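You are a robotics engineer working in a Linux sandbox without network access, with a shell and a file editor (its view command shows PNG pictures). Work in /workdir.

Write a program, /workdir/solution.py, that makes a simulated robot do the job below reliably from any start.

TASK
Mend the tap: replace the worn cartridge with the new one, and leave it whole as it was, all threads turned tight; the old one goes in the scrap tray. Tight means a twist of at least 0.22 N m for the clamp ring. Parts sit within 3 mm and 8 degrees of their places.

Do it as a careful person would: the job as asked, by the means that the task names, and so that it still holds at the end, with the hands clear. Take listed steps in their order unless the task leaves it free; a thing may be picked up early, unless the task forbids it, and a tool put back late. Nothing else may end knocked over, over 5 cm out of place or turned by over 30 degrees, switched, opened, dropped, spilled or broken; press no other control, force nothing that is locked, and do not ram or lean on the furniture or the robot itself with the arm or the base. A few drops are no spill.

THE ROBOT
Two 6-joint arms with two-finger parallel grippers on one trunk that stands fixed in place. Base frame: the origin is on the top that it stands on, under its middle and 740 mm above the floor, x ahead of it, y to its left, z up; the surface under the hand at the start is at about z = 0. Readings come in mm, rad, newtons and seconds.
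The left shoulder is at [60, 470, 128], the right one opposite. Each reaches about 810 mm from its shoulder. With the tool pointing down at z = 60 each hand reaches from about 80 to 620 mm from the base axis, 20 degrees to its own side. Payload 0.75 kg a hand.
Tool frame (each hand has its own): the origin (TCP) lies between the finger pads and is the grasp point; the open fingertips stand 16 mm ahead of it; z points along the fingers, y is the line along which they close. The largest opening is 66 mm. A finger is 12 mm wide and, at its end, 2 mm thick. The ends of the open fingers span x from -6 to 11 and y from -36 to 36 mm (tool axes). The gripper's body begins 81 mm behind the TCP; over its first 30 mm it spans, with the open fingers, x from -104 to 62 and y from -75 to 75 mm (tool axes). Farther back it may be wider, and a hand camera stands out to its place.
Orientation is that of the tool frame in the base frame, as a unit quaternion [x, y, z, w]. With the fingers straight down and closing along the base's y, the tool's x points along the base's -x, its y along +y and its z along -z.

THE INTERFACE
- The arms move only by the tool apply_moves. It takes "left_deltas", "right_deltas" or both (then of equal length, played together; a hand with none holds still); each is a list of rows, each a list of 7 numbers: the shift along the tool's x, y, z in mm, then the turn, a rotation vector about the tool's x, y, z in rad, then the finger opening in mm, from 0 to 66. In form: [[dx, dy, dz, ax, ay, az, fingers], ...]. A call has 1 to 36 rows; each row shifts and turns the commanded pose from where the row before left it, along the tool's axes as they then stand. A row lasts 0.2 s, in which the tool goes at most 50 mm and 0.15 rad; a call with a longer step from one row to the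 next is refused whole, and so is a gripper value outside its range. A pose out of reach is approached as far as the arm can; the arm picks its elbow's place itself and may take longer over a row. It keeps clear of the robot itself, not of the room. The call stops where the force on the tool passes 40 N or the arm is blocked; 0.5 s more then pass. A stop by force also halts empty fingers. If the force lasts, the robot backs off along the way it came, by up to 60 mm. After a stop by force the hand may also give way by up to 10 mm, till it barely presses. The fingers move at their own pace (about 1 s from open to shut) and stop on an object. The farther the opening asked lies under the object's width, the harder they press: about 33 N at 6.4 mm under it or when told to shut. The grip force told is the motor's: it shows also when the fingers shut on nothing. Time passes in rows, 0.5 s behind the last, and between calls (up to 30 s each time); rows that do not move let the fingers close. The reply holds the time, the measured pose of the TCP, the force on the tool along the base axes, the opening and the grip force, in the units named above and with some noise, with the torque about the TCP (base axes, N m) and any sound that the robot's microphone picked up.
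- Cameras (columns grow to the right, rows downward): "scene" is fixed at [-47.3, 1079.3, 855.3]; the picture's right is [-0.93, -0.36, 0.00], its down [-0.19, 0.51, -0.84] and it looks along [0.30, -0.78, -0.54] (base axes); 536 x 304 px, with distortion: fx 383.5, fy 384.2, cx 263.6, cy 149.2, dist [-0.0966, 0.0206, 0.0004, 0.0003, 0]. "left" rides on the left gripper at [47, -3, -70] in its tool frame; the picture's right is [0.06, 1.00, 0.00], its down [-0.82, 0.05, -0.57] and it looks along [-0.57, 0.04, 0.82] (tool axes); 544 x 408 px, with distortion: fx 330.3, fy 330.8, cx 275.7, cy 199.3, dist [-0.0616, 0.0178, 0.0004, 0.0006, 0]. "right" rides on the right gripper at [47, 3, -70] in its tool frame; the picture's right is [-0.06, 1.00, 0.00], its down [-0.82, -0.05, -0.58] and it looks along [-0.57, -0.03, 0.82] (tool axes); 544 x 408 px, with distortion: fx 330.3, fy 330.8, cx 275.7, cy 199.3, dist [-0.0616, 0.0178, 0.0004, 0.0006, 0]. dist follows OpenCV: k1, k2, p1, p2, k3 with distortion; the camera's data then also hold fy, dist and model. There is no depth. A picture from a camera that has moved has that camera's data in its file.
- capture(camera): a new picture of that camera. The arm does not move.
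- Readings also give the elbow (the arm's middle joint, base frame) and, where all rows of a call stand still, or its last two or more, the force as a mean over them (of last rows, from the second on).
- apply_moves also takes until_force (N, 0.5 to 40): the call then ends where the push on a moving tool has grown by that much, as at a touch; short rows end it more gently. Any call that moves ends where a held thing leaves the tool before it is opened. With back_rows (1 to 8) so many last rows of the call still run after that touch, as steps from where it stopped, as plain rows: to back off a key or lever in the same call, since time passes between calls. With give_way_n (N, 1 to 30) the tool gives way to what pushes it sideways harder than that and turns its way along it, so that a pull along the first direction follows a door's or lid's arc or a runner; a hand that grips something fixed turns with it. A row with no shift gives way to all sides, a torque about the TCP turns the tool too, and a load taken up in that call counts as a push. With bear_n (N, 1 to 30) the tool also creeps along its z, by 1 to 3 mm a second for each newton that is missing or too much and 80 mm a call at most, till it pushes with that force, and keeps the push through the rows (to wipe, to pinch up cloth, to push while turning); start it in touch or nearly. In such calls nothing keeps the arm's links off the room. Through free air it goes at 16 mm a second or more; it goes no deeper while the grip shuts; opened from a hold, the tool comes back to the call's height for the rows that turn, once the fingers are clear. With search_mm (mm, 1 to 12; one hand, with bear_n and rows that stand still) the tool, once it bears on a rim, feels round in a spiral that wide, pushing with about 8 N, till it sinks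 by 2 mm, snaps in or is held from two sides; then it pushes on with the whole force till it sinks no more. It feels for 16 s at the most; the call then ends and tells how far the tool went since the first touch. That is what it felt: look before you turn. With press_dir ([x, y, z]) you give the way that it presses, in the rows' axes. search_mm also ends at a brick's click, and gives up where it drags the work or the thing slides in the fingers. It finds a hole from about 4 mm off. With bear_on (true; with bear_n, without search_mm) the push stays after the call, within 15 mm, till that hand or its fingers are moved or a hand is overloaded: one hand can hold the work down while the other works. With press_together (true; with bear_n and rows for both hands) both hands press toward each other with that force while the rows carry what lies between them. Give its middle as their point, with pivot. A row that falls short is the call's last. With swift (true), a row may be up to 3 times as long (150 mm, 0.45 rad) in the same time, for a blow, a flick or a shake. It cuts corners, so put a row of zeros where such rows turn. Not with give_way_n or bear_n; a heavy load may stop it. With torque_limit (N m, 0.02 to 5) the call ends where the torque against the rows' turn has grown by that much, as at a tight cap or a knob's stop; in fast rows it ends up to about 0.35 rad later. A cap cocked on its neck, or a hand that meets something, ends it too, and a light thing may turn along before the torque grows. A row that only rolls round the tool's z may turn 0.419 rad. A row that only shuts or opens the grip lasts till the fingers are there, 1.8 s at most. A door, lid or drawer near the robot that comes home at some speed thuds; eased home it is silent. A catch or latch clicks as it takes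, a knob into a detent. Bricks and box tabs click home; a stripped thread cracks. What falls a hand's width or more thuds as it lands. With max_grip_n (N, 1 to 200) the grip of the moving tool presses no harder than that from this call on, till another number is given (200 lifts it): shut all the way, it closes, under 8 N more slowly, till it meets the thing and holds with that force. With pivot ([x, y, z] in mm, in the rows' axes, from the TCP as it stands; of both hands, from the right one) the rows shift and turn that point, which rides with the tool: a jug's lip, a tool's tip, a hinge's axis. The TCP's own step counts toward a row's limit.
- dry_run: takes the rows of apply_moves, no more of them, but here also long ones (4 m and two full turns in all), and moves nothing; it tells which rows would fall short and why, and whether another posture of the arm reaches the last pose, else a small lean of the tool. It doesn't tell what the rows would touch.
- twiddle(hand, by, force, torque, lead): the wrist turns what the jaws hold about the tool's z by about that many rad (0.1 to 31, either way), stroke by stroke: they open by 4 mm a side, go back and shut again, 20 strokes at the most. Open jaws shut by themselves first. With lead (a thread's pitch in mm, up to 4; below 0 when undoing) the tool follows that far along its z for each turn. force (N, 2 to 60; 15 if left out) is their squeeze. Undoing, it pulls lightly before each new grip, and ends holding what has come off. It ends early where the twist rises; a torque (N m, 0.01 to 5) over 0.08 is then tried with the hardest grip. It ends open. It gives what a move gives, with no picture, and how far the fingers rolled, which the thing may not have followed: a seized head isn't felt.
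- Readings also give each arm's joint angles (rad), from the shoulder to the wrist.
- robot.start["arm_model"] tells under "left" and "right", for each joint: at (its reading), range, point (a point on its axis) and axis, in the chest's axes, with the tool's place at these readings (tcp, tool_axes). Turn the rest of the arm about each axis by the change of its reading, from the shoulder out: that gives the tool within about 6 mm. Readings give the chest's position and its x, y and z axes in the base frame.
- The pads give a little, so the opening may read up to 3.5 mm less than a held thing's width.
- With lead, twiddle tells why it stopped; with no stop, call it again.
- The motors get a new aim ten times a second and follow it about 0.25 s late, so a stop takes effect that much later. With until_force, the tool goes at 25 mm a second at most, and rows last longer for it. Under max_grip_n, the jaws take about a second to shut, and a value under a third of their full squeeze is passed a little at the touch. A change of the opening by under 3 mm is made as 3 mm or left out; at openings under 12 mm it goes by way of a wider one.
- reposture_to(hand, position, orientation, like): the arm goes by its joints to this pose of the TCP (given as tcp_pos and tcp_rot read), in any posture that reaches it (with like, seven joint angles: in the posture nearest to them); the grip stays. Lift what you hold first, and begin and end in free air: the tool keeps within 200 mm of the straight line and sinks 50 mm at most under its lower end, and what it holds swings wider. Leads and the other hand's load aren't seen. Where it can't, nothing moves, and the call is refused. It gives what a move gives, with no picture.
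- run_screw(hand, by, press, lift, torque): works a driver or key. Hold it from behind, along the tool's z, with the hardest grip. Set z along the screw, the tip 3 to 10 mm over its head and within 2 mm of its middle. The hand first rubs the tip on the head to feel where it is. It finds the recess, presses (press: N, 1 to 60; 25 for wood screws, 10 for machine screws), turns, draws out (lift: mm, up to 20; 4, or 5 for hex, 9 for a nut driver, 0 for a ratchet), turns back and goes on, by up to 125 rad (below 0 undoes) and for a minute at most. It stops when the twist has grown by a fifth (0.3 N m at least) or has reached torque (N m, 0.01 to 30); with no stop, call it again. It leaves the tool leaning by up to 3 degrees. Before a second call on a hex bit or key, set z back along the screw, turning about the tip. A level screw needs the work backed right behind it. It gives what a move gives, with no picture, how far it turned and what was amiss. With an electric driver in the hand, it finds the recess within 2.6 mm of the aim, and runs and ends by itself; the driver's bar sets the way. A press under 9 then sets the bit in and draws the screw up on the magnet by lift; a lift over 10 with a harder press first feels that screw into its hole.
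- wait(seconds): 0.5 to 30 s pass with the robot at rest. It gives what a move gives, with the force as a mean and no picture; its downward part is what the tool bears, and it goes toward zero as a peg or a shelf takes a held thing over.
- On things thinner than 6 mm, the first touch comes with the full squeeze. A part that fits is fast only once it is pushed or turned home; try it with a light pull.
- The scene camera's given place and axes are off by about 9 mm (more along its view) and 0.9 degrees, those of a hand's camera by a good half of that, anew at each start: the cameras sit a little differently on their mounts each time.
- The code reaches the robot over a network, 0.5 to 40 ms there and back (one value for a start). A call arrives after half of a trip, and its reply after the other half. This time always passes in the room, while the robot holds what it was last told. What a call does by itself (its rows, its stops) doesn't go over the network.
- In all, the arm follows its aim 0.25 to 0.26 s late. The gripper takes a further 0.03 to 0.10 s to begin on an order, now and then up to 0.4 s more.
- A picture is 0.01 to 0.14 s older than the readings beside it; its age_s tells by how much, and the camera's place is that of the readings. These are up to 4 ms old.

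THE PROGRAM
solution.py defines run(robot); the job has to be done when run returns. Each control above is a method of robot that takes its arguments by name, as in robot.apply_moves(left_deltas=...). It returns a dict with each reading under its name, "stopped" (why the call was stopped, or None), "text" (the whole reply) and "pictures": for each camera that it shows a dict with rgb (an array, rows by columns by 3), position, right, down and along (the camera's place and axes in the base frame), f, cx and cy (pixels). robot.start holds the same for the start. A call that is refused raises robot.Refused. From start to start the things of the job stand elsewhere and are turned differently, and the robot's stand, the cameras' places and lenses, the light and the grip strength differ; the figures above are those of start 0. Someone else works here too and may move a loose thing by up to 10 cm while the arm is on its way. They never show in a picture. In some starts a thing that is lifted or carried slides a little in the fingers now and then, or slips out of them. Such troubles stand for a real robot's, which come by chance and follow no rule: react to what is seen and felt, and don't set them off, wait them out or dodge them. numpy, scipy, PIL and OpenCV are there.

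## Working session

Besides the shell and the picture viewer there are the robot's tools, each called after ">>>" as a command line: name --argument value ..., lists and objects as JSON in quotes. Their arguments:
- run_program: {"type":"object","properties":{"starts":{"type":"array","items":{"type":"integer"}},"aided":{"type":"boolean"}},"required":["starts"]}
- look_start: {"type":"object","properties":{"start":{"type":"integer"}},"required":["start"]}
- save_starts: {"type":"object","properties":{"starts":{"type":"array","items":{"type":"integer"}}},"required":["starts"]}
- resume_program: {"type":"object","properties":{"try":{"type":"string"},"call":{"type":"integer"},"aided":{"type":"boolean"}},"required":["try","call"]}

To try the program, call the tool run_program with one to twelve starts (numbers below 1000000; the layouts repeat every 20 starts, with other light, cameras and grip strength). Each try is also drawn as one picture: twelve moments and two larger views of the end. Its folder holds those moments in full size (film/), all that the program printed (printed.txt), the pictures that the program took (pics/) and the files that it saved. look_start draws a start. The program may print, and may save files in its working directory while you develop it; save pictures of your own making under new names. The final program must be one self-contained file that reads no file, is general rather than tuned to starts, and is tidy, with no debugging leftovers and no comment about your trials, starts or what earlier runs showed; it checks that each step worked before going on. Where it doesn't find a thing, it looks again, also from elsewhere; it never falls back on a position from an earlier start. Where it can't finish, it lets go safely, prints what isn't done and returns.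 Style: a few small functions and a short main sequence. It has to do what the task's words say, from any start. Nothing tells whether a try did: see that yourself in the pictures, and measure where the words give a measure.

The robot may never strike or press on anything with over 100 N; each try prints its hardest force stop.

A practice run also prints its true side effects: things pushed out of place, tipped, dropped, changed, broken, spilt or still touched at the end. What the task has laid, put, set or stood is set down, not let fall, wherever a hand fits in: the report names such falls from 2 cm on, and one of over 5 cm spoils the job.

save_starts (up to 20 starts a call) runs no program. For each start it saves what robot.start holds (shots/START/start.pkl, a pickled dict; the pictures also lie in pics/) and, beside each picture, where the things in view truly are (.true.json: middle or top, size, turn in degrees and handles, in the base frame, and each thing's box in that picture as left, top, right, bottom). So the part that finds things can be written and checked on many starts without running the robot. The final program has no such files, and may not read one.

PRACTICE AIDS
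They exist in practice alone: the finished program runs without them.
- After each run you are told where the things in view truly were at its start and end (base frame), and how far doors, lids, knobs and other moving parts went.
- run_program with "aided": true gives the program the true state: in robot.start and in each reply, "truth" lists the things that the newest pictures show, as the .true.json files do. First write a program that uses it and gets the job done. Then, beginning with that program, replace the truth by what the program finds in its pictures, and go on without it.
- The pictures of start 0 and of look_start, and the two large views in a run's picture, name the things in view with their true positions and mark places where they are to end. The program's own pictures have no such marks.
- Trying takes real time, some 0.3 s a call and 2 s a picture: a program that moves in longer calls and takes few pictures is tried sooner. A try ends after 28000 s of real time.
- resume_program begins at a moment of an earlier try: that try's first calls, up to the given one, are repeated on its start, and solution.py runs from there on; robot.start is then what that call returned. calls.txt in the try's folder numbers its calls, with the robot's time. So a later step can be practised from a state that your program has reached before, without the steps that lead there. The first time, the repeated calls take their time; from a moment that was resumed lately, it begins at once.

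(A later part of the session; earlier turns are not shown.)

```bash
cd /workdir && ls && ls src dev tmp | head -150 && wc -l src/* && cat b.sh f.sh d.sh
```

```text
b.sh
d.sh
dev
f.sh
pics
runs
s.sh
shots
solution.py
src
start0
tmp
w.sh
dev:
S.py
data.py
devutil.py
drop.py
e1.py
e10.py
e11.py
e12.py
e13.py
e14.py
e15.py
e16.py
e2.py
e3.py
e4.py
e5.py
e6.py
e7.py
e8.py
e9.py
lib0.py
models.py
movetray.py
pick.py
plot.py
probe.py
rec.py
res.py
surv.py
topple.py
v.py
vis0.py

src:
a_geom.py
b_view.py
c_calib.py
d_parts.py
e_arm.py
f_bench.py
g_work.py

tmp:
a.png
a1.png
a2.png
a3.png
b.png
c177.py
c177b.py
cast.npy
cast.py
cast2.py
cast3.py
ds_053_0.pkl
ds_053_100.pkl
ds_053_200.pkl
ds_053_300.pkl
ds_061_0.pkl
ds_061_100.pkl
ds_061_200.pkl
ds_061_300.pkl
ds_061_400.pkl
ds_063_0.pkl
ds_063_100.pkl
ds_063_200.pkl
ds_063_300.pkl
e.py
e1.py
e2.py
e3.py
e30.py
e31.py
e32.py
e33.py
e34.py
e35.py
e36.py
e37.py
e38.py
e39.py
e4.py
e40.py
e41.py
e42.py
e43.py
e44.py
e45.py
e46.py
e47.py
e5.py
e53.py
e54.py
e55.py
e56.py
e57.py
e6.py
e64.py
e66.py
e67.py
e68.py
e69.py
e7.py
e70.py
e90.py
e91.py
e92.py
e93.py
e94.py
e95.py
ed.py
fc.out
fc.pkl
fc.py
fe.pkl
fe.py
fg.py
fits.pkl
fp.out
fp.py
ft.pkl
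fw.out
fw.pkl
fw.py
fx.py
fz.py
lc.pkl
lc.py
leaf.py
lf.py
lg.py
lh.py
lh2.py
lm.py
lv.py
lv2.py
lv3.py
lvp.pkl
m_left.png
m_right.png
m_scene.png
marg.py
mont.py
mp.py
mq.py
p177.pkl
pics.py
short.py
solution_042.py
  138 src/a_geom.py
  112 src/b_view.py
  120 src/c_calib.py
  184 src/d_parts.py
  249 src/e_arm.py
  233 src/f_bench.py
  586 src/g_work.py
 1622 total
#!/bin/bash
# b.sh exp.py [state.pkl]
cd /workdir
{ cat src/[a-y]_*.py dev/devutil.py; [ -n "$2" ] && echo "BLOB='$(base64 -w0 $2)'"; cat $1 dev/rec.py; } > solution.py
python3 -c "import ast;ast.parse(open('solution.py').read())"
#!/bin/bash
cd /workdir
cat src/[a-y]_*.py | grep -v '#DEV' > solution.py
python3 -c "import ast;ast.parse(open('solution.py').read())"
#!/bin/bash
cat /workdir/runs/$1*/dev.txt | sed 's/  */ /g; s/\[ /[/g; s/ \]/]/g; s/ T \[[^]]*\]//; s/ gf .*//; s/ t [0-9.]* p / /' | cut -c1-${2:-190}
```

View /workdir/tmp/a.png

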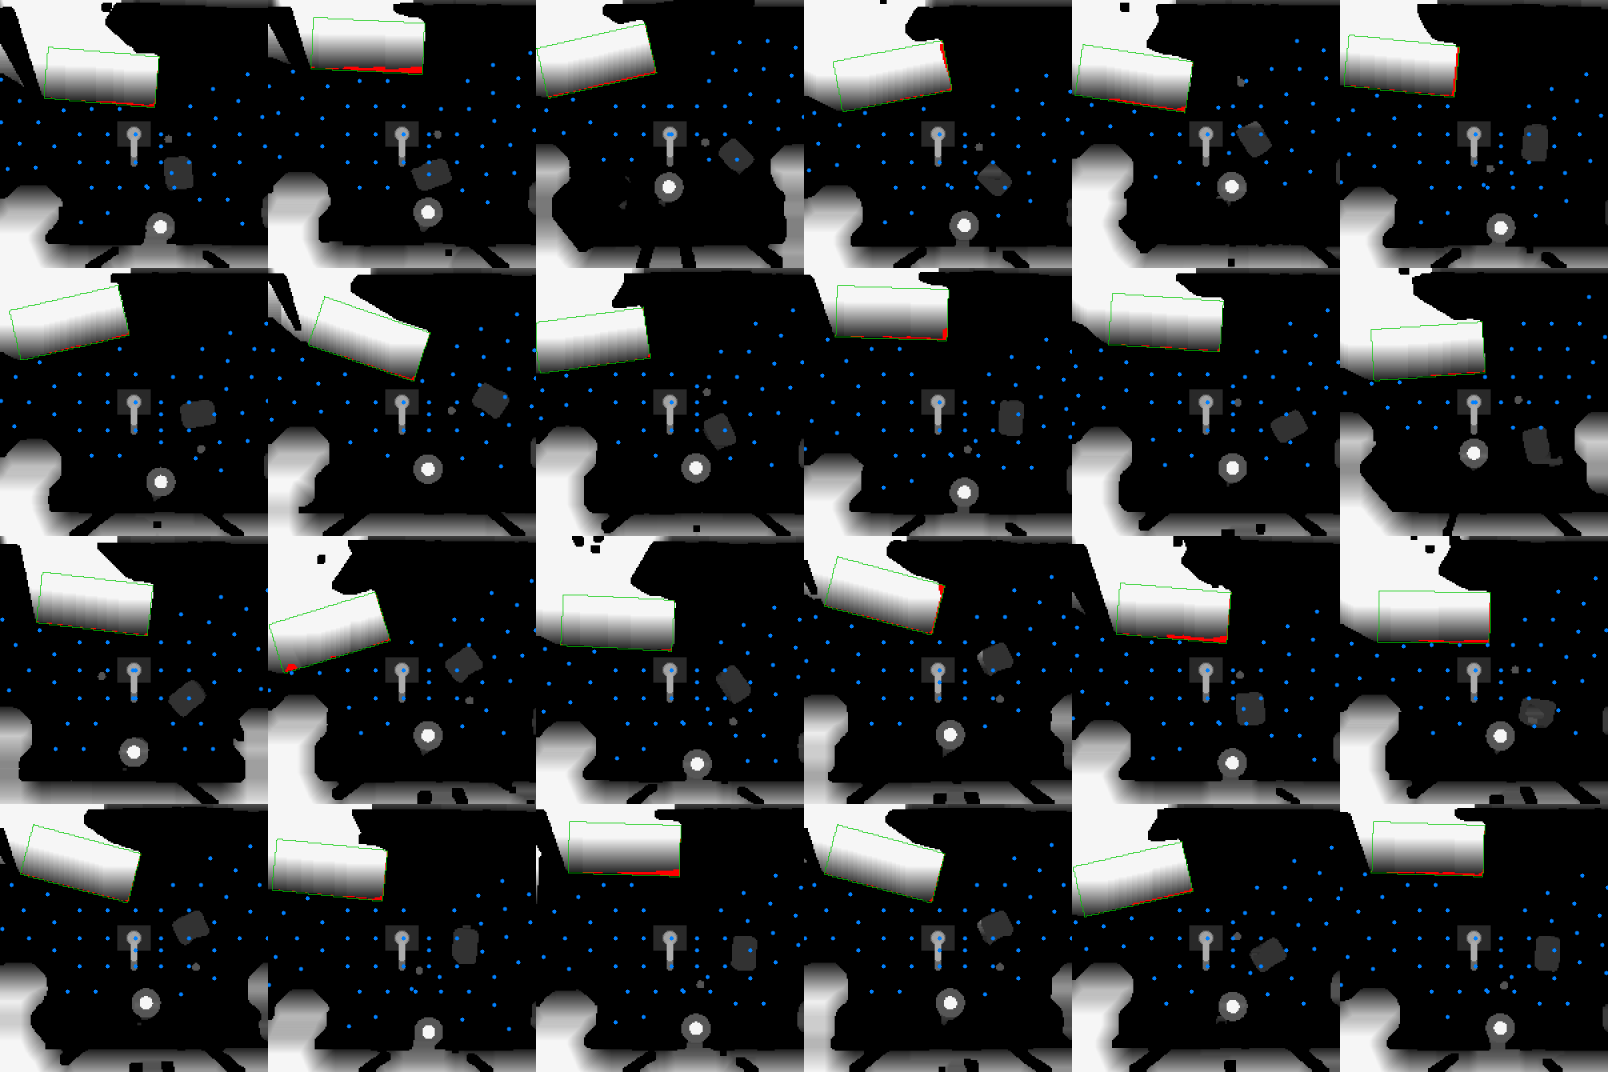

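```bash
cd /workdir && cat src/a_geom.py src/b_view.py src/c_calib.py
```

```text
"""Replace the cartridge of a mixer tap.

All places are in the tap's frame (mm): the origin lies on the table under the
tap's axis, the spout points along -x and z is up. Each arm finds this frame,
and its own errors, by looking at the tap's wooden plate.
"""
from dataclasses import dataclass
from itertools import chain

import cv2
import numpy as np
from scipy.ndimage import gaussian_filter1d, map_coordinates
from scipy.spatial.transform import Rotation

UP = np.array([0., 0., 1.])
PLATE = np.array([45., 60., 14.])  # half length, half width, thickness
SCREWS = np.array([(x, y, 14.5) for x in (-35, 35) for y in (-50, 50)])
# One finger's outline as the hand camera sees it (tool axes, y from the pad).
FINGER = np.array([(16., 19.6, -25.), (7.8, 1.4, 16.), (7.75, 0., 16.),
                   (-2.15, 0., 16.), (-20.6, 5.1, -35.)])
REACH = 555.  # from the shoulder, for work with the fingers down
SWEEP = 4.8  # rad by which the wrist turns the ring in one grip
TIGHT = .36  # N m, with a margin over the 0.22 asked
LOOKOUTS = ((190, 200, -45), (150, 170, -15), (240, 200, -80), (150, 170, -120), (150, 260, 10))
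LEAN = .7  # rad by which the hand can lean close over the table
TABLE_TINT = np.array([.76, 1., 1.29])  # red, green and blue of the table in white light
SEEN, SURE = .26, .35  # the likeness from which a part counts as seen, and as seen beyond doubt


class Failed(Exception):
    """A step that cannot be carried out."""


# ---------------------------------------------------------------- geometry

def turn(vector):
    return cv2.Rodrigues(np.asarray(vector, float))[0]


def turn_of(matrix):
    return Rotation.from_matrix(matrix[:3, :3]).as_rotvec()


def frame(place=(0, 0, 0), axes=None):
    result = np.eye(4)
    result[:3, 3] = place
    if axes is not None:
        result[:3, :3] = axes
    return result


def inverse(pose):
    return frame(-pose[:3, :3].T @ pose[:3, 3], pose[:3, :3].T)


def carry(pose, points):
    return np.asarray(points, float) @ pose[:3, :3].T + pose[:3, 3]


def nudged(pose, change):
    """The pose shifted by change[:3] and turned in place by change[3:6]."""
    return frame(pose[:3, 3] + change[:3], turn(change[3:6]) @ pose[:3, :3])


def gap(pose, goal):
    """The change that takes a pose to a goal."""
    return np.r_[goal[:3, 3] - pose[:3, 3], turn_of(goal[:3, :3] @ pose[:3, :3].T)]


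def apart(pose, goal):
    """How far a pose is from a goal, in mm; a degree counts for about one."""
    return np.linalg.norm(gap(pose, goal) * np.repeat([1, 60], 3))


def upright(place, yaw=0.):
    return frame(place, turn(UP * yaw))


def yaw_of(pose):
    return np.arctan2(pose[1, 0], pose[0, 0])


def tilt_of(pose):
    return np.arccos(np.clip(pose[2, 2], -1, 1))


def stands(pose):
    return pose[2, 2] > .5


def lies(pose):
    return abs(pose[2, 2]) < .5


def hand_down(place, yaw=0.):
    """A tool pose with the fingers down and the camera facing along yaw."""
    return frame(place, turn(UP * yaw) @ np.diag([-1., 1., -1.]))


def grasp(height, yaw=0., lean=0.):
    """A tool pose with the middle of the fingertips on the z axis."""
    return hand_down(UP * (height - 9), yaw) @ frame(axes=turn((0, lean, 0))) @ frame((-2.5, 0, -9))


def raised(pose, height):
    return frame(UP * height) @ pose


def short_of(hand):
    """The pose from which the hand closes in on a grip."""
    return raised(hand @ frame((0, 0, -25)), 20)


def wrap(angle):
    return (angle + np.pi) % (2 * np.pi) - np.pi


def unit(vectors):
    return vectors / (np.linalg.norm(vectors, axis=-1, keepdims=True) + 1e-12)


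def slopes(function, x, steps):
    """The function's value and its change per step of each unknown."""
    value = function(x)
    return value, np.array([(function(x + 1e-3 * step) - value) * 1e3
                            for step in np.diag(steps)]).T


def solve(misfit, x, spread, rounds=4):
    """Robust least squares; the unknowns are expected within spread of zero."""
    for k in range(rounds):
        value, slope = slopes(misfit, x, spread)
        weighted = slope.T / (1 + (value / (1.5 if k else 4)) ** 2)
        x = x - spread * np.linalg.solve(weighted @ slope + np.eye(len(x)),
                                         weighted @ value + x / spread)
    return x


# ---------------------------------------------------------------- pictures

def sample(image, pixels):
    return map_coordinates(image, [pixels[..., 1], pixels[..., 0]], order=1, cval=np.nan)


def camera_pose(picture):
    axes = np.c_[picture["right"], picture["down"], picture["along"]]
    return frame(picture["position"], Rotation.from_matrix(axes).as_matrix())


class View:
    """A picture, its lens and the pose that it was taken from."""

    def __init__(self, picture, pose, hand, width, gains):
        self.rgb = np.float32(picture["rgb"] * gains)
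        self.red, self.green, self.blue = cv2.split(cv2.GaussianBlur(self.rgb, (0, 0), .7))
        self.lens = np.array([[picture["f"], 0, picture["cx"]],
                              [0, picture.get("fy", picture["f"]), picture["cy"]], [0, 0, 1.]])
        self.dist = np.array(picture.get("dist", np.zeros(5)), float)
        self.pose, self.hand, self.width = pose, hand, width

    def project(self, points, pose=None):
        seen = carry(inverse(self.pose if pose is None else pose), points)
        depth = np.maximum(seen[..., 2], 1)
        x, y = seen[..., 0] / depth, seen[..., 1] / depth
        k1, k2, p1, p2, k3 = self.dist
        r = np.minimum(x * x + y * y, 2)
        gain = 1 + r * (k1 + r * (k2 + r * k3))
        bent = np.stack([x * gain + 2 * p1 * x * y + p2 * (r + 2 * x * x),
                         y * gain + 2 * p2 * x * y + p1 * (r + 2 * y * y)], -1)
        return bent * np.diag(self.lens)[:2] + self.lens[:2, 2]

    def at_height(self, pixels, height):
        """Where the rays through the pixels meet a level plane."""
        flat = cv2.undistortPoints(np.array(pixels, float).reshape(-1, 1, 2), self.lens, self.dist)
        rays = np.c_[flat[:, 0], np.ones(len(flat))] @ self.pose[:3, :3].T
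        return self.pose[:3, 3] + rays * (height - self.pose[2, 3]) / np.minimum(rays[:, 2:], -1e-3)

    def normals(self, points, tangents):
        """The pixels of outline points and the directions across the outline."""
        pixels = self.project(points)
        along = unit(self.project(points + .2 * unit(tangents)) - pixels)
        return pixels, along[:, ::-1] * (-1, 1)

    def balance(self):
        """The gains of the three channels that take out the colour cast which the table shows."""
        pixels = cv2.blur(self.rgb, (5, 5))[self.blue > 45] + 1
        blueness = pixels[:, 2] / pixels[:, 0]
        table = np.median(pixels[blueness >= .85 * np.percentile(blueness, 90)], 0)
        return np.clip(TABLE_TINT * table[1] / table, .85, 1.18) ** .65

    def colour(self, name):
        r, g, b = self.red + 6, self.green + 6, self.blue + 6
        bluish = (b > 1.15 * r) & (b > 30)
        r0, b0 = [channel / np.median(np.r_[channel[bluish & (b > 45)], 1]) for channel in (r, b)]
        vivid = b0 - r0 > .1 * (b0 + 1)  # bluer than the table
        return {"table": bluish & ~vivid,
                "blue": vivid,
                "chrome": ~bluish & (r < 1.5 * b),
                "wood": (r > 1.2 * b) & (g > 1.07 * b) & (r > 1.02 * g) & (r < 1.9 * g) & (g > 35),
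                "brass": (g > 1.4 * b) & (r > g) & (r < 1.8 * g),
                "red": (r > 1.9 * g) & (r > 1.6 * b)}[name].astype(np.float32)

    def edges(self, blur):
        """Each pixel's edge as a complex number: its clearness, at twice its direction."""
        image = cv2.GaussianBlur(self.rgb, (0, 0), blur)
        down, right = np.gradient(image * blur, axis=(0, 1))
        squared = ((down - 1j * right) ** 2).sum(-1)
        nearby = cv2.dilate(abs(squared), np.ones((2 * int(blur + 1.2) + 1,) * 2))
        return squared / (nearby + 1.2)

    def blot(self, image, points):
        """Blots out what a body with these corners hides."""
        cv2.fillConvexPoly(image, cv2.convexHull(self.project(points).astype(np.int32)), np.nan)

    def behind_fingers(self, points):
        pixels, across = self.project(points), carry(inverse(self.hand), points)[..., 1]
        hidden = np.zeros(across.shape, bool)
        for side in (-1, 1):
            corners = self.project(carry(self.hand, (FINGER + (0, self.width / 2, 0)) * (1, side, 1)))
            normals = unit(np.diff(corners, axis=0))[:, ::-1] * (-side, side)
            inside = (pixels @ normals.T - (corners[1:] * normals).sum(1)).max(-1) < 2
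            hidden |= inside & (side * across > self.width / 2)
        return hidden


def scan_lines(pixels, normals, reach):
    return pixels[:, None] + np.arange(-reach - 3, reach + 3.1, .5)[:, None] * normals[:, None]


def rise(image, lines):
    return gaussian_filter1d(sample(image, lines), 1.2, axis=1, order=1)


def strongest(lines, strength, allowed, least):
    """The best edge on each scan line, to a fraction of a pixel, and whether it is one."""
    strength = np.nan_to_num(strength)
    score = np.where(allowed, strength, 0)[:, 6:-6]
    i, k = np.arange(len(score)), score.argmax(1) + 6
    a, b, c = strength[i, k - 1], strength[i, k], strength[i, k + 1]
    shift = .5 * (a - c) / np.minimum(a - 2 * b + c, -1e-6)
    found = (score.max(1) > least) & (b >= a) & (b >= c)
    return lines[i, k] + shift[:, None] * (lines[:, 1] - lines[:, 0]), found


def grid(half_x, half_y, step, height=0.):
    x, y = np.meshgrid(np.arange(-half_x, half_x + step / 2, step),
                       np.arange(-half_y, half_y + step / 2, step), indexing="ij")
    return np.stack([x, y, np.full_like(x, height)], -1)


# ------------------------------------------- the fingers and the tap's plate

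def finger_outline(width):
    shares = (np.linspace(0, .95, 30), np.linspace(.4, .6, 3),
              np.linspace(.12, .88, 14), np.linspace(.06, 1, 30))
    points, tangents = [], []
    for side in (-1, 1):
        corners = (FINGER + (0, width / 2, 0)) * (1, side, 1)
        for start, end, share in zip(corners, corners[1:], shares):
            points.append(start + share[:, None] * (end - start))
            tangents.append(np.tile(side * (end - start), (len(share), 1)))
    return np.vstack(points), np.vstack(tangents)


def fit_mount(view, width):
    """The camera's true pose on the hand, from the fingers' outline, or None."""
    given, grey = view.pose, (view.red + view.green + view.blue) / 3
    points, tangents = finger_outline(width)
    normals = view.normals(points, tangents)[1][::3]
    shifts = np.stack(np.meshgrid(*[np.arange(-14, 14.1, 1.4)] * 3), -1).reshape(-1, 1, 3)
    pixels = view.project(points[::3] - shifts)
    black = np.percentile(grey, 12) + 16
    dark = cv2.GaussianBlur((grey < black).astype(np.float32), (0, 0), 2)
    score = np.nansum(sample(dark, pixels - 5 * normals) - sample(dark, pixels + 5 * normals), 1)
    x = np.r_[shifts[score.argmax(), 0], 0, 0, 0]
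    for reach in (8, 4, 2):
        view.pose = nudged(given, x)
        pixels, normals = view.normals(points, tangents)
        lines = scan_lines(pixels, normals, reach)
        edge, found = strongest(lines, rise(grey, lines), np.roll(sample(grey, lines), 7, 1) < black, 2)

        def misfit(x):
            return ((view.project(points, nudged(given, x)) - edge) * normals).sum(1)[found] * 6 / reach
        x = solve(misfit, x, np.repeat([5, .007], 3))
    return nudged(given, x) if (abs(misfit(x)) < 2).sum() > 90 else None


def spot_plate(view, half, yaws):
    """The pose near the origin where the picture looks most like the plate, and a score."""
    cells = grid(half + 84, half + 84, 3., PLATE[2])
    pixels = view.project(cells)
    wood = np.nan_to_num(sample(view.colour("wood"), pixels))
    table = np.nan_to_num(sample(view.colour("table"), pixels))
    best = (-1, None)
    for yaw in yaws:
        outside = (abs(grid(84, 84, 3.) @ turn(UP * yaw)) - PLATE)[..., :2].max(-1)
        inner, outer = (outside < 0) & (outside > -16), (outside > 3) & (outside < 15)
        score = np.minimum(*[cv2.matchTemplate(image, (band / band.sum()).astype(np.float32), cv2.TM_CCORR)
                             for image, band in ((wood - table, inner), (table - wood, outer))])
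        i, j = np.unravel_index(score.argmax(), score.shape)
        if score[i, j] > best[0]:
            best = (score[i, j], upright(cells[i + 28, j + 28] * (1, 1, 0), yaw))
    return best


def plate_edges(view, reach):
    """Points on the plate's top edges, the pixels where they are seen, and their normals."""
    points, tangents, eye = [], [], view.pose[:3, 3]
    for out in np.array([(1., 0, 0), (0, 1, 0), (-1, 0, 0), (0, -1, 0)]):
        along = np.cross(UP, out)
        length = abs(along) @ PLATE - 3
        if not .015 < (out @ eye - abs(out) @ PLATE) / eye[2] < .2:  # a thin side face blurs the edge
            steps = np.arange(-length, length + .1, 1.5)[:, None]
            points.append((out + UP) * PLATE + steps * along)
            tangents.append(np.tile(along, (len(steps), 1)))
    points = np.vstack(points)
    pixels, normals = view.normals(points, np.vstack(tangents))
    lines = scan_lines(pixels, normals, reach)
    side = np.maximum(0, ((view.project(points * (1, 1, 0)) - pixels) * normals).sum(1))
    beyond = sample(view.blue - view.red, lines + ((side + 4)[:, None] * normals)[:, None])
    allowed = (np.roll(sample(view.colour("wood"), lines), 6, 1) > .5) & (beyond > 0)
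    edge, found = strongest(lines, rise(-view.red, lines), allowed, 3)
    return points[found], edge[found], normals[found]


def screw_pixel(view, place):
    """The middle of the grey screw head near a place on the plate, or None."""
    patch = grid(7, 7, .35)
    radius = np.linalg.norm(patch, axis=-1)
    rim = (radius > 5.8) & (radius < 7)
    for _ in range(4):
        pixels = view.project(patch + place)
        red, blue = sample(view.red, pixels), sample(view.blue, pixels)
        if np.isnan(red).any():
            return None
        warmth = np.percentile((blue / (red + 1))[radius < 4], 85) * red - blue
        around = np.median(warmth[rim])
        if around < 12:
            return None
        head = np.clip(1.5 - 2 * warmth / around, 0, 1) * (radius < 6)
        place = place + (head[..., None] * patch).sum((0, 1)) / head.sum()
    clean = np.percentile(warmth[rim], 3) > .5 * around and 22 < head.sum() * .35 ** 2 < 70
    return view.project(place) if clean else None


def fit_plate(view, spread):
    """Corrects the view's pose by the plate; gives the weight of that measurement, or None."""
    start, x, spread = view.pose, np.zeros(7), np.r_[np.repeat(spread, 3), .2]
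    for reach in (14, 7, 4, 2.5, 2):
        points, edge, normals = plate_edges(view, reach)
        screws = [(place, screw_pixel(view, place)) for place in SCREWS if reach < 10]
        screws = [pair for pair in screws if pair[1] is not None]

        def misfit(x):
            pose = nudged(start, x)
            parts = [((view.project(points, pose) - edge) * normals).sum(1) + x[6]]
            parts += [view.project(place, pose) - pixel for place, pixel in screws] * 8
            return np.concatenate(parts) * 5 / reach
        x = solve(misfit, x, spread)
        view.pose = nudged(start, x)
    value, slope = slopes(misfit, x, spread)
    good = abs(value) < 2
    if VERB: print('   plate', good.sum(), len(good), len(screws), x[:3], np.degrees(x[3:6]), '%.2f %.2f' % (x[6], value[good].std() * .4))  #DEV
    if good.sum() < 90 or good.mean() < .93 or len(screws) < 2 or np.linalg.norm((x / spread)[:6]) > 4:
        view.pose = start
        return None
    known = np.linalg.inv(slope[good].T @ slope[good] / 4 + np.eye(7))[:6, :6]
    return known * np.outer(spread[:6], spread[:6])
```

```bash
cd /workdir && cat src/d_parts.py src/e_arm.py
```

```text
# ------------------------------------------------------------------- parts

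def circle(radius, middle, count=36):
    angles = np.linspace(0, 2 * np.pi, count + 1)
    return np.c_[np.cos(angles), np.sin(angles), 0 * angles] * radius / np.cos(np.pi / count) + middle


def path(corners, step=2.5):
    corners = np.array(corners, float)
    sides = [np.linspace(a, b, int(np.linalg.norm(b - a) / step) + 1, endpoint=False)
             for a, b in zip(corners, corners[1:])]
    return np.vstack(sides + [corners[-1:]])


def prism(back, front, half, low, high):
    """The top and the upright edges of a block."""
    top = np.array([(back, -half, high), (front, -half, high), (front, half, high), (back, half, high)])
    return [path(top[[0, 1, 2, 3, 0]])] + [path([corner, (*corner[:2], low)]) for corner in top if low < high]


class Shape:
    """A part's looks: a turned profile (radius, height), further edges, and coloured spots."""

    def __init__(self, profile, rims, lines, spots):
        self.profile, self.round = np.array(profile, float), not lines
        lines = [circle(r, (0, 0, z), int(12 + 1.5 * r)) for r, z in rims] + lines
        self.points = np.vstack([(line[1:] + line[:-1]) / 2 for line in lines])
        self.tangents = unit(np.vstack([np.diff(line, axis=0) for line in lines]))
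        self.spots = {name: np.array(points, float) for name, points in spots.items()}
        self.radius, self.height = self.profile.max(0)
        self.walls = np.array([(r, z) for (r, low), (upper, high) in zip(profile, profile[1:])
                               if r == upper > 5 for z in np.arange(low + 2, high, 3)])
        self.hull = np.vstack([self.points] + [circle(r, 0) for r in np.arange(self.radius, 0, -8)])

    def in_sight(self, view, pose, points):
        eye = carry(inverse(pose), view.pose[:3, 3])
        rays = points + np.geomspace(.4, 70, 24)[:, None, None] * unit(eye - points)
        limit = np.interp(rays[..., 2], self.profile[:, 1], self.profile[:, 0], 0, 0)
        covered = (np.hypot(rays[..., 0], rays[..., 1]) < limit - .1).any(0)
        return ~covered & ~view.behind_fingers(carry(pose, points))

    def outline(self, view, pose):
        """The edge points that show at a pose, and their tangents."""
        eye = carry(inverse(pose), view.pose[:3, 3])
        radii, heights = self.walls.T
        off = np.arccos(np.minimum(1, radii / (np.hypot(*eye[:2]) + 1e-6)))
        flanks = np.vstack([np.c_[radii * np.cos(angles), radii * np.sin(angles), heights]
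                            for angles in np.arctan2(eye[1], eye[0]) + np.array([-off, off])])
        points = np.vstack([self.points, flanks])
        tangents = np.vstack([self.tangents, [UP] * len(flanks)])
        shown = self.in_sight(view, pose, points) & (abs((unit(eye - points) * tangents).sum(1)) < .97)
        return points[shown], tangents[shown]


def likeness(view, shape, pose, poses, edges, colours):
    """How well each of the poses, which all lie near one pose, explains the picture."""
    def pixels_of(points):
        return view.project(points @ poses[:, :3, :3].transpose(0, 2, 1) + poses[:, None, :3, 3]) @ (1, 1j)

    def values(image, pixels):
        x, y = np.rint(pixels.real).astype(int), np.rint(pixels.imag).astype(int)
        inside = (x >= 0) & (y >= 0) & (x < image.shape[1]) & (y < image.shape[0])
        return image[y * inside, x * inside] * inside

    thin = 1 + len(poses) // 9000
    points, tangents = [array[::thin] for array in shape.outline(view, pose)]
    pixels = pixels_of(points)
    along = (pixels_of(points + .1 * tangents) - pixels) ** 2
    fit = (values(edges, pixels) * along.conj() / (abs(along) + 1e-12)).real.sum(1) / (len(points) + 15 / thin)
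    tint = [values(colours[name], pixels_of(spots[np.argsort(spots @ pose[2, :3])[-13:]])).mean(1)
            for name, spots in shape.spots.items()]  # the uppermost spots, as the others mirror the table
    return fit - .6 * np.maximum(.6 - np.array(tint), 0).mean(0)


def fit_shape(view, shape, guess, spread, axes=np.eye(3)):
    """The best pose within spread of a guess (shifts and turns along the given axes), and its score."""
    FITS.append((CALLS[0], shape.tag, guess, spread, axes, view.pose, view.hand, view.width))  #DEV
    random, spread = np.random.default_rng(0), np.array(spread) + 1e-6
    pivot = carry(guess, UP * shape.profile[1, 1])

    def poses_of(shares):
        changes = shares * spread
        turns = Rotation.from_rotvec(changes[:, 3:] @ axes.T).as_matrix()
        poses = np.tile(guess, (len(changes), 1, 1))
        poses[:, :3, :3] = turns @ guess[:3, :3]
        poses[:, :3, 3] = pivot + changes[:, :3] @ axes.T + turns @ (guess[:3, 3] - pivot)
        return poses

    normals = view.normals(carry(guess, shape.points), shape.tangents @ guess[:3, :3].T)[1]
    slope = slopes(lambda x: (view.project(carry(poses_of(x[None])[0], shape.points)) * normals).sum(1),
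                   np.zeros(6), np.ones(6))[1]
    metric = slope.T @ slope / len(slope)  # how far the outline moves, in square pixels
    count = int(np.clip(12 * np.sqrt(np.linalg.det(metric / 4 + np.eye(6))), 1000, 30000))
    best, batches = np.zeros((1, 6)), random.uniform(-1, 1, (1, count, 6))
    for blur, keep, reach in ((2.5, 16, 2), (1.8, 12, 1.2), (1.3, 8, .7), (1, 5, .45), (.8, 3, .3),
                              (.8, 1, .2), (.8, 1, .2)):
        edges, colours = view.edges(blur), {name: view.colour(name) for name in shape.spots}
        scores = np.concatenate([likeness(view, shape, pose, poses_of(batch), edges, colours)
                                 for pose, batch in zip(poses_of(best), batches)])
        ranked = rest = np.vstack(batches)[np.argsort(-scores)]
        best = np.zeros((0, 6))
        while len(rest) and len(best) < keep:
            best, off = np.vstack([best, rest[0]]), rest - rest[0]
            rest = rest[(off @ metric * off).sum(1) > (2 * reach) ** 2]
        scatter = np.linalg.inv(metric / reach ** 2 + 8 * np.eye(6))
        jitter = random.multivariate_normal(np.zeros(6), scatter, (len(best), 200))
        batches = np.clip(best[:, None] + jitter, -1, 1)
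    return poses_of(ranked[:20].mean(0)[None])[0], scores.max()


@dataclass(eq=False)
class Part:
    """A part of the tap. Its heights on the tap are those of its foot."""

    name: str
    shape: Shape
    seat: float  # where it sits
    entry: float  # where it meets the tap on its way down
    grip: float  # the grasp point, above its foot
    width: float  # between the fingers
    proud: float = 0.  # how far above its seat it rests until it is made fast
    clear: float = 172.  # where it is free of the tap
    press: float = 0.  # the opening with which the fingertips press it home
    turns: tuple = tuple(range(-180, 180, 15))  # the hand's yaws, in degrees, at which it can be gripped
    rests: tuple = ((0, 0), (90, 0), (180, 0))  # the tilts and rolls, in degrees, at which it can come to rest
    tumbled: Shape = None  # its looks when it does not stand, whichever side is up
    found: float = SEEN  # the likeness at which a search for it ends

    def __post_init__(self):
        self.pose, self.tried = frame(UP * self.seat), []  # the hand's poses at grips that came to nothing
        self.shape.tag = (self.tumbled or self.shape).tag = self.name.split()[0]  #DEV

    @property
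    def place(self):
        return self.pose[:3, 3]

    @property
    def middle(self):
        return carry(self.pose, UP * self.shape.height / 2)

    def on_tap(self):
        return np.hypot(*self.place[:2]) < 15 and self.place[2] > 80

    def looks(self, pose):
        return self.shape if stands(pose) else self.tumbled or self.shape

    def resting(self, place, axes):
        """Its pose with these axes when it just touches the ground, its middle over a place."""
        middle, lowest = axes[:, 2] * self.shape.height / 2, (self.shape.hull @ axes[2]).min()
        return frame(np.subtract(place, (*middle[:2], lowest)), axes)


def cup(radius, height, wall, hole, colour):
    profile = [(radius, 0), (radius, height - .8), (radius - .4, height)]
    openings = 2 * [(radius - wall, .1), (hole, height - .1)]
    spots = [circle(17, UP * height, 12)] + [circle(radius - 3, UP * z * height, 20) for z in (.2, .45, .7)]
    return Shape(profile, profile + openings, [], {colour: np.vstack(spots)})


def cartridge(name, colour):
    body = [(15, 0), (15, 35.2), (8.6, 35.3), (8.6, 43.3)]
    stem = (prism(-4.6, 4.6, 4.6, 43.3, 64.9) + prism(-4.6, 4.6, 4.6, 43.3, 43.3)
            + prism(-3.4, 3.4, 3.4, 66.5, 66.5))
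    key = prism(-18, -14.7, 3.5, 0, 29)[:2] + [path([(-18, 3.5, 0), (-18, 3.5, 29)])]
    spots = {colour: np.vstack([circle(12, UP * z, 8) for z in (8, 35)])}
    standing = Shape(body + [(4.6, 43.4), (4.6, 64.9), (3.4, 66.5)], body[1::2], stem + key, spots)
    tumbled = Shape(body + [(5.3, 43.4), (5.3, 66)], body + [(15, 3.5), (15, 5.5), (5.3, 66)], [],
                    {colour: np.vstack([circle(11, UP * z, 12) for z in (12, 20, 28)])})
    return Part(name, standing, seat=92, entry=110, grip=64, width=8, clear=128, found=.2,
                turns=(0, 90, -90, 180), rests=((0, 0), (90, 0)), tumbled=tumbled)


def lever():
    profile = [(22, 0), (22, 23.7), (20, 26.1)]
    dots = [circle(2.5, (-8, y, 26.1), 10) for y in (-6, 6)]
    handle = path([(-22, -11.8, 22.7), (-81.7, -7.8, 35.2), (-81.7, 7.8, 35.2), (-22, 11.8, 22.7)], 3)
    standing = Shape(profile, profile[1:], dots + [handle],
                     {"chrome": circle(16, UP * 26, 8), "red": [(-8, 6, 26)]})
    tumbled = Shape(profile, profile + [(11.2, 0), (22, 17.5), (22, 19.7)], [handle, handle - UP * 6.6],
                    {"chrome": circle(16, UP * 6, 24)})
    return Part("lever", standing, seat=140.5, entry=159, grip=24.5, width=42, press=20,
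                turns=(0, 20, -20, 40, -40), rests=((0, 0), (90, 100), (90, -100), (174.5, 0)), tumbled=tumbled)


# -------------------------------------------------------------------- arms

class Arm:
    """One arm, moved by where its hand truly is rather than by where it is read."""

    JOINTS = (0, 1, 3, 4, 5, 6)
    BACK_OFF = np.array([.016, -.065, -.03, -.034, .03, .034])
    # Unknown errors: the tap's x, y and yaw, the table's height, six joint offsets.
    SPREAD = np.array([500, 500, 3, 2, .002, .02, .02, .05, .05, .05])

    def __init__(self, robot, side):
        self.robot, self.side, self.sign = robot, side, 1 if side == "left" else -1
        self.model = robot.start["arm_model"][side]
        self.chest = np.array(robot.start["chest position"])
        self.errors = np.zeros(len(self.SPREAD))
        self.sightings, self.gains = [], np.ones(3)
        self.opening, self.load, self.held, self.sounds = 66., None, None, ""
        self.read(robot.start)
        self.mount = inverse(self.reading) @ camera_pose(robot.start["pictures"][side])

    def read(self, reply):
        def value(name):
            return np.array(reply[f"{self.side}_{name}"], float)
        self.reading = frame(value("tcp_pos"), Rotation.from_quat(value("tcp_rot")).as_matrix())
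        self.angles, self.force = value("joint angles"), value("contact_force")
        self.torque, self.width, self.squeeze = value("ft_torque"), float(value("width")), value("gripper_force")
        self.reply, self.sounds = reply, self.sounds + str(reply.get("heard") or "")

    def send(self, rows, **options):
        options[f"{self.side}_deltas"] = np.array(rows, float).tolist()
        try:
            self.read(self.robot.apply_moves(**options))
        except self.robot.Refused as refusal:
            raise Failed(f"a move was refused ({refusal})") from refusal
        if self.load and not self.holds(self.load):
            raise Failed(f"the {self.load.name} is slipping from the fingers")

    def chain(self, angles):
        pose = np.eye(4)
        for j, angle in zip(self.JOINTS, angles):
            axes = turn(np.array(self.model["axis"][j]) * (angle - self.model["at"][j]))
            point = self.chest + self.model["point"][j]
            pose = pose @ frame(point - axes @ point, axes)
        return pose

    def correction(self, angles, errors):
        """Takes a pose as it is read to the true pose in the tap's frame."""
        angles = angles[list(self.JOINTS)]
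        tap = upright((errors[0], errors[1], errors[3]), errors[2])
        return inverse(tap) @ self.chain(angles + errors[4:]) @ inverse(self.chain(angles))

    @property
    def pose(self):
        return self.correction(self.angles, self.errors) @ self.reading

    @property
    def place(self):
        return self.pose[:3, 3]

    def from_base(self, point):
        return carry(inverse(upright((*self.errors[:2], 0), self.errors[2])), point)

    @property
    def shoulder(self):
        return self.from_base(self.chest + self.model["point"][1])

    def bearing(self, place):
        return np.arctan2(*(place - self.shoulder)[1::-1])

    def unwound(self, pose):
        """The hand's yaw at a pose, counted the way round that the wrist can turn."""
        bearing = self.bearing(pose[:3, 3])
        return bearing + wrap(np.arctan2(-pose[0, 1], pose[1, 1]) - bearing)

    def distance(self, place):
        return np.hypot(*(place - self.shoulder)[:2])

    def inward(self, place):
        return unit((self.shoulder - place) * (1, 1, 0))

    def holds(self, part):
        return abs(self.width - part.width) < 4 and self.squeeze > 12

    def holds_squarely(self):
        return tilt_of(self.held) > np.pi - .2

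    def wrist(self, pose):
        """Where the wrist is at a pose, counted from the shoulder."""
        return carry(pose, (0, 0, -200)) - self.shoulder

    def in_reach(self, pose):
        """The pose, shifted toward the shoulder or away from it as far as the arm's build asks."""
        pose = frame(-self.inward(pose[:3, 3]) * max(150 - self.distance(pose[:3, 3]), 0)) @ pose
        *out, height = self.wrist(pose)
        limits = np.sqrt(np.maximum(np.square([170, 598]) - height ** 2, 0))
        return frame(unit([*out, 0]) * (np.clip(np.hypot(*out), *limits) - np.hypot(*out))) @ pose

    def bend(self, pose):
        """How far the wrist is bent down or sideways at a pose; it locks when it gets straight."""
        wrist = self.wrist(pose)
        side = unit(np.cross(UP, wrist))
        below = turn(side * (np.pi / 2 + np.arccos(min(np.linalg.norm(wrist) / 605, 1)))) @ unit(wrist)
        return np.hypot(max(below @ pose[:3, 2], 0), side @ pose[:3, 2])

    def swing(self, change):
        """The step, in the tool's axes, that a change of the joint angles makes."""
        angles = self.angles[list(self.JOINTS)]
        return inverse(self.reading) @ self.chain(angles + change) @ inverse(self.chain(angles)) @ self.reading

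    def unlock(self):
        """Lifts a wrist that has got straight or flipped over, and bends it back down."""
        roll, bend = self.angles[4:6]
        if bend < .15 or abs(roll) > 2.2:
            lift, fold = np.array([0, -.3, -.25, 0, 0, 0]), np.array([0, -.1, -.1, -roll, 1.4 - bend, roll])
            changes = [*np.linspace(0, lift, 12), *np.linspace(lift, lift + fold, 24)]
            self.play(self.rows([self.pose @ self.swing(change) for change in changes], 45))

    def look(self):
        picture = self.robot.capture(camera=self.side)["pictures"][self.side]
        View.arm = self  #DEV
        return View(picture, self.pose @ self.mount, self.pose, self.width, self.gains)

    def learn(self, view, doubt):
        """Refits the arm's errors to all sightings of the plate, this one included."""
        camera, angles = self.reading @ self.mount, self.angles
        play = slopes(lambda e: gap(view.pose, self.correction(angles, e) @ camera), self.errors,
                      np.r_[.2, .2, 0, .2, np.full(6, .002)])[1]
        weight = np.linalg.inv(np.linalg.cholesky(doubt + play @ play.T))
        self.sightings.append((angles, camera, view.pose, weight))
        self.errors = solve(lambda e: np.concatenate([w @ gap(seen, self.correction(a, e) @ c) / 2
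                                                      for a, c, seen, w in self.sightings]),
                            self.errors, self.SPREAD)
        if VERB: print('   learn', self.errors[[0, 1, 3]], np.degrees(self.errors[[2, 4, 5, 6, 7, 8, 9]]), 'left', show(gap(self.pose, view.pose @ inverse(self.mount))))  #DEV

    def centre_on(self, part):
        """Takes the place where a seated part is seen as that of the tap's axis."""
        self.errors[:2] += (turn(UP * self.errors[2]) @ part.place)[:2]
        part.pose[:2, 3] = 0

    def rows(self, poses, step=30., spin=.14):
        """Rows that take the hand from where it is through the poses."""
        rows, here = [], self.pose
        for pose in poses:
            change = gap(here, pose)
            count = int(np.ceil(max(np.linalg.norm(change[:3]) / step, np.linalg.norm(change[3:]) / spin, 1)))
            for _ in range(count):
                there = nudged(here, change / count)
                row = inverse(here) @ there
                rows.append([*row[:3, 3], *turn_of(row), self.opening])
                here = there
        return rows

    def way_to(self, goal):
        """Poses on the straight way to a goal, turning the way round that the wrist can."""
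        start = self.pose
        spin = np.r_[0, 0, 0, 0, 0, self.unwound(goal) - self.unwound(start)]
        rest = gap(nudged(start, spin), goal)
        shares = np.linspace(0, 1, 2 + int(max(np.linalg.norm(rest[:3]) / 25, abs(spin[5]) / .13)))
        return [nudged(nudged(start, spin * share), rest * share) for share in shares]

    def easiest(self, poses, costs):
        """The number of the cheapest of the poses that the joints can take up."""
        for k in np.argsort(costs)[:40]:
            way = [*map(self.in_reach, self.way_to(short_of(poses[k]))[::4]), short_of(poses[k]), poses[k]]
            rows = np.array(self.rows(way, 500, 1)).tolist()
            if "fall short" not in self.robot.dry_run(**{f"{self.side}_deltas": rows})["text"]:
                print('   easiest', list(np.argsort(costs)).index(k), '%.0f' % costs[k])  #DEV
                return k
        print('   easiest none')  #DEV
        return np.argmin(costs)

    def play(self, rows, **options):
        """Runs the rows; tells whether they ran to their end."""
        for k in range(0, len(rows), 36):
            self.send(rows[k:k + 36], **options)
            if self.reply["stopped"]:
                return False
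        return True

    def still(self, count):
        return [[0, 0, 0, 0, 0, 0, self.opening]] * count

    def shift(self, offset, step=30., **options):
        return self.play(self.rows([frame(offset) @ self.pose], step), **options)

    def go(self, goal, within=8., step=30., tries=3):
        """Moves to a pose, and corrects until the hand is that near to it."""
        while apart(self.pose, goal) > within:
            tries -= 1
            if tries < 0 or not self.play(self.rows([goal], step)):
                return False
        return True

    def roll_to(self, yaw):
        spin = self.unwound(hand_down(self.place, yaw)) - self.unwound(self.pose)
        count = int(abs(spin) / .35) + 1
        self.play([[0, 0, 0, 0, 0, -spin / count, self.opening]] * count)

    def settle(self, goal, within=.9, level=2.5, tries=5):
        """Comes down onto a pose with every joint moving the same way as always, so that
        friction and play leave the hand at the same spot each time."""
        for k in range(tries):
            aim = nudged(self.pose, gap(self.pose, goal) * (1 if k < 2 else .6))
            back = self.swing(self.BACK_OFF)
            slant = carry(back, (0, 0, 16))[1]  # much of it would bring a fingertip down on the work
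            above = aim @ frame((0, np.clip(slant, -3, 3) - slant, 0)) @ back
            if not self.play(self.rows([above, above, aim], 12) + self.still(1)):
                raise Failed(f"the {self.side} hand has met something")
            miss, touching = gap(self.pose, goal), self.force[2] > 10
            aside = max(np.hypot(*miss[:2]), 50 * np.linalg.norm(miss[3:]))
            if touching or aside < within and abs(miss[2]) < level:
                break
        if VERB: print('   settle', k + 1, show(miss))  #DEV

    def wobble_down(self, depth, radius, count=36, twist=0.):
        """Sinks while the wrist sways the fingers in a small circle."""
        start, wrist, poses = self.pose, frame((0, 0, -200)), []
        for k in range(1, count + 1):
            share = min(.4 + .8 * k / count, 1, (count - k) / 4)
            sway = share * radius / 200 * np.array([np.cos(k * .9), np.sin(k * .9), 0])
            poses.append(raised(start, -depth * k / count) @ wrist @ frame(axes=turn(sway)) @ inverse(wrist)
                         @ upright((0, 0, 0), share * twist * np.sin(k * .55)))
        return self.play(self.rows(poses))

    def fingers(self, opening, **options):
        self.opening = float(np.clip(opening, 0, 66))
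        self.play(self.still(2), **options)


def aim_camera(arm, eye, target):
    """The tool pose from which the hand's camera looks from eye at target."""
    along = unit(np.subtract(target, eye))
    right = unit(np.cross(UP, along))
    return frame(eye, np.c_[right, np.cross(along, right), along]) @ inverse(arm.mount)


def sight_plate(arm, search=0):
    """Looks at the plate and corrects the arm by it; gives the view, or None."""
    view = arm.look()
    if search:
        plate = spot_plate(view, search, [0.])[1]
        view.pose = inverse(plate) @ view.pose
    doubt = fit_plate(view, (20, .06) if search else (4, .012))
    if doubt is None:
        return None
    arm.learn(view, doubt)
    return view
```

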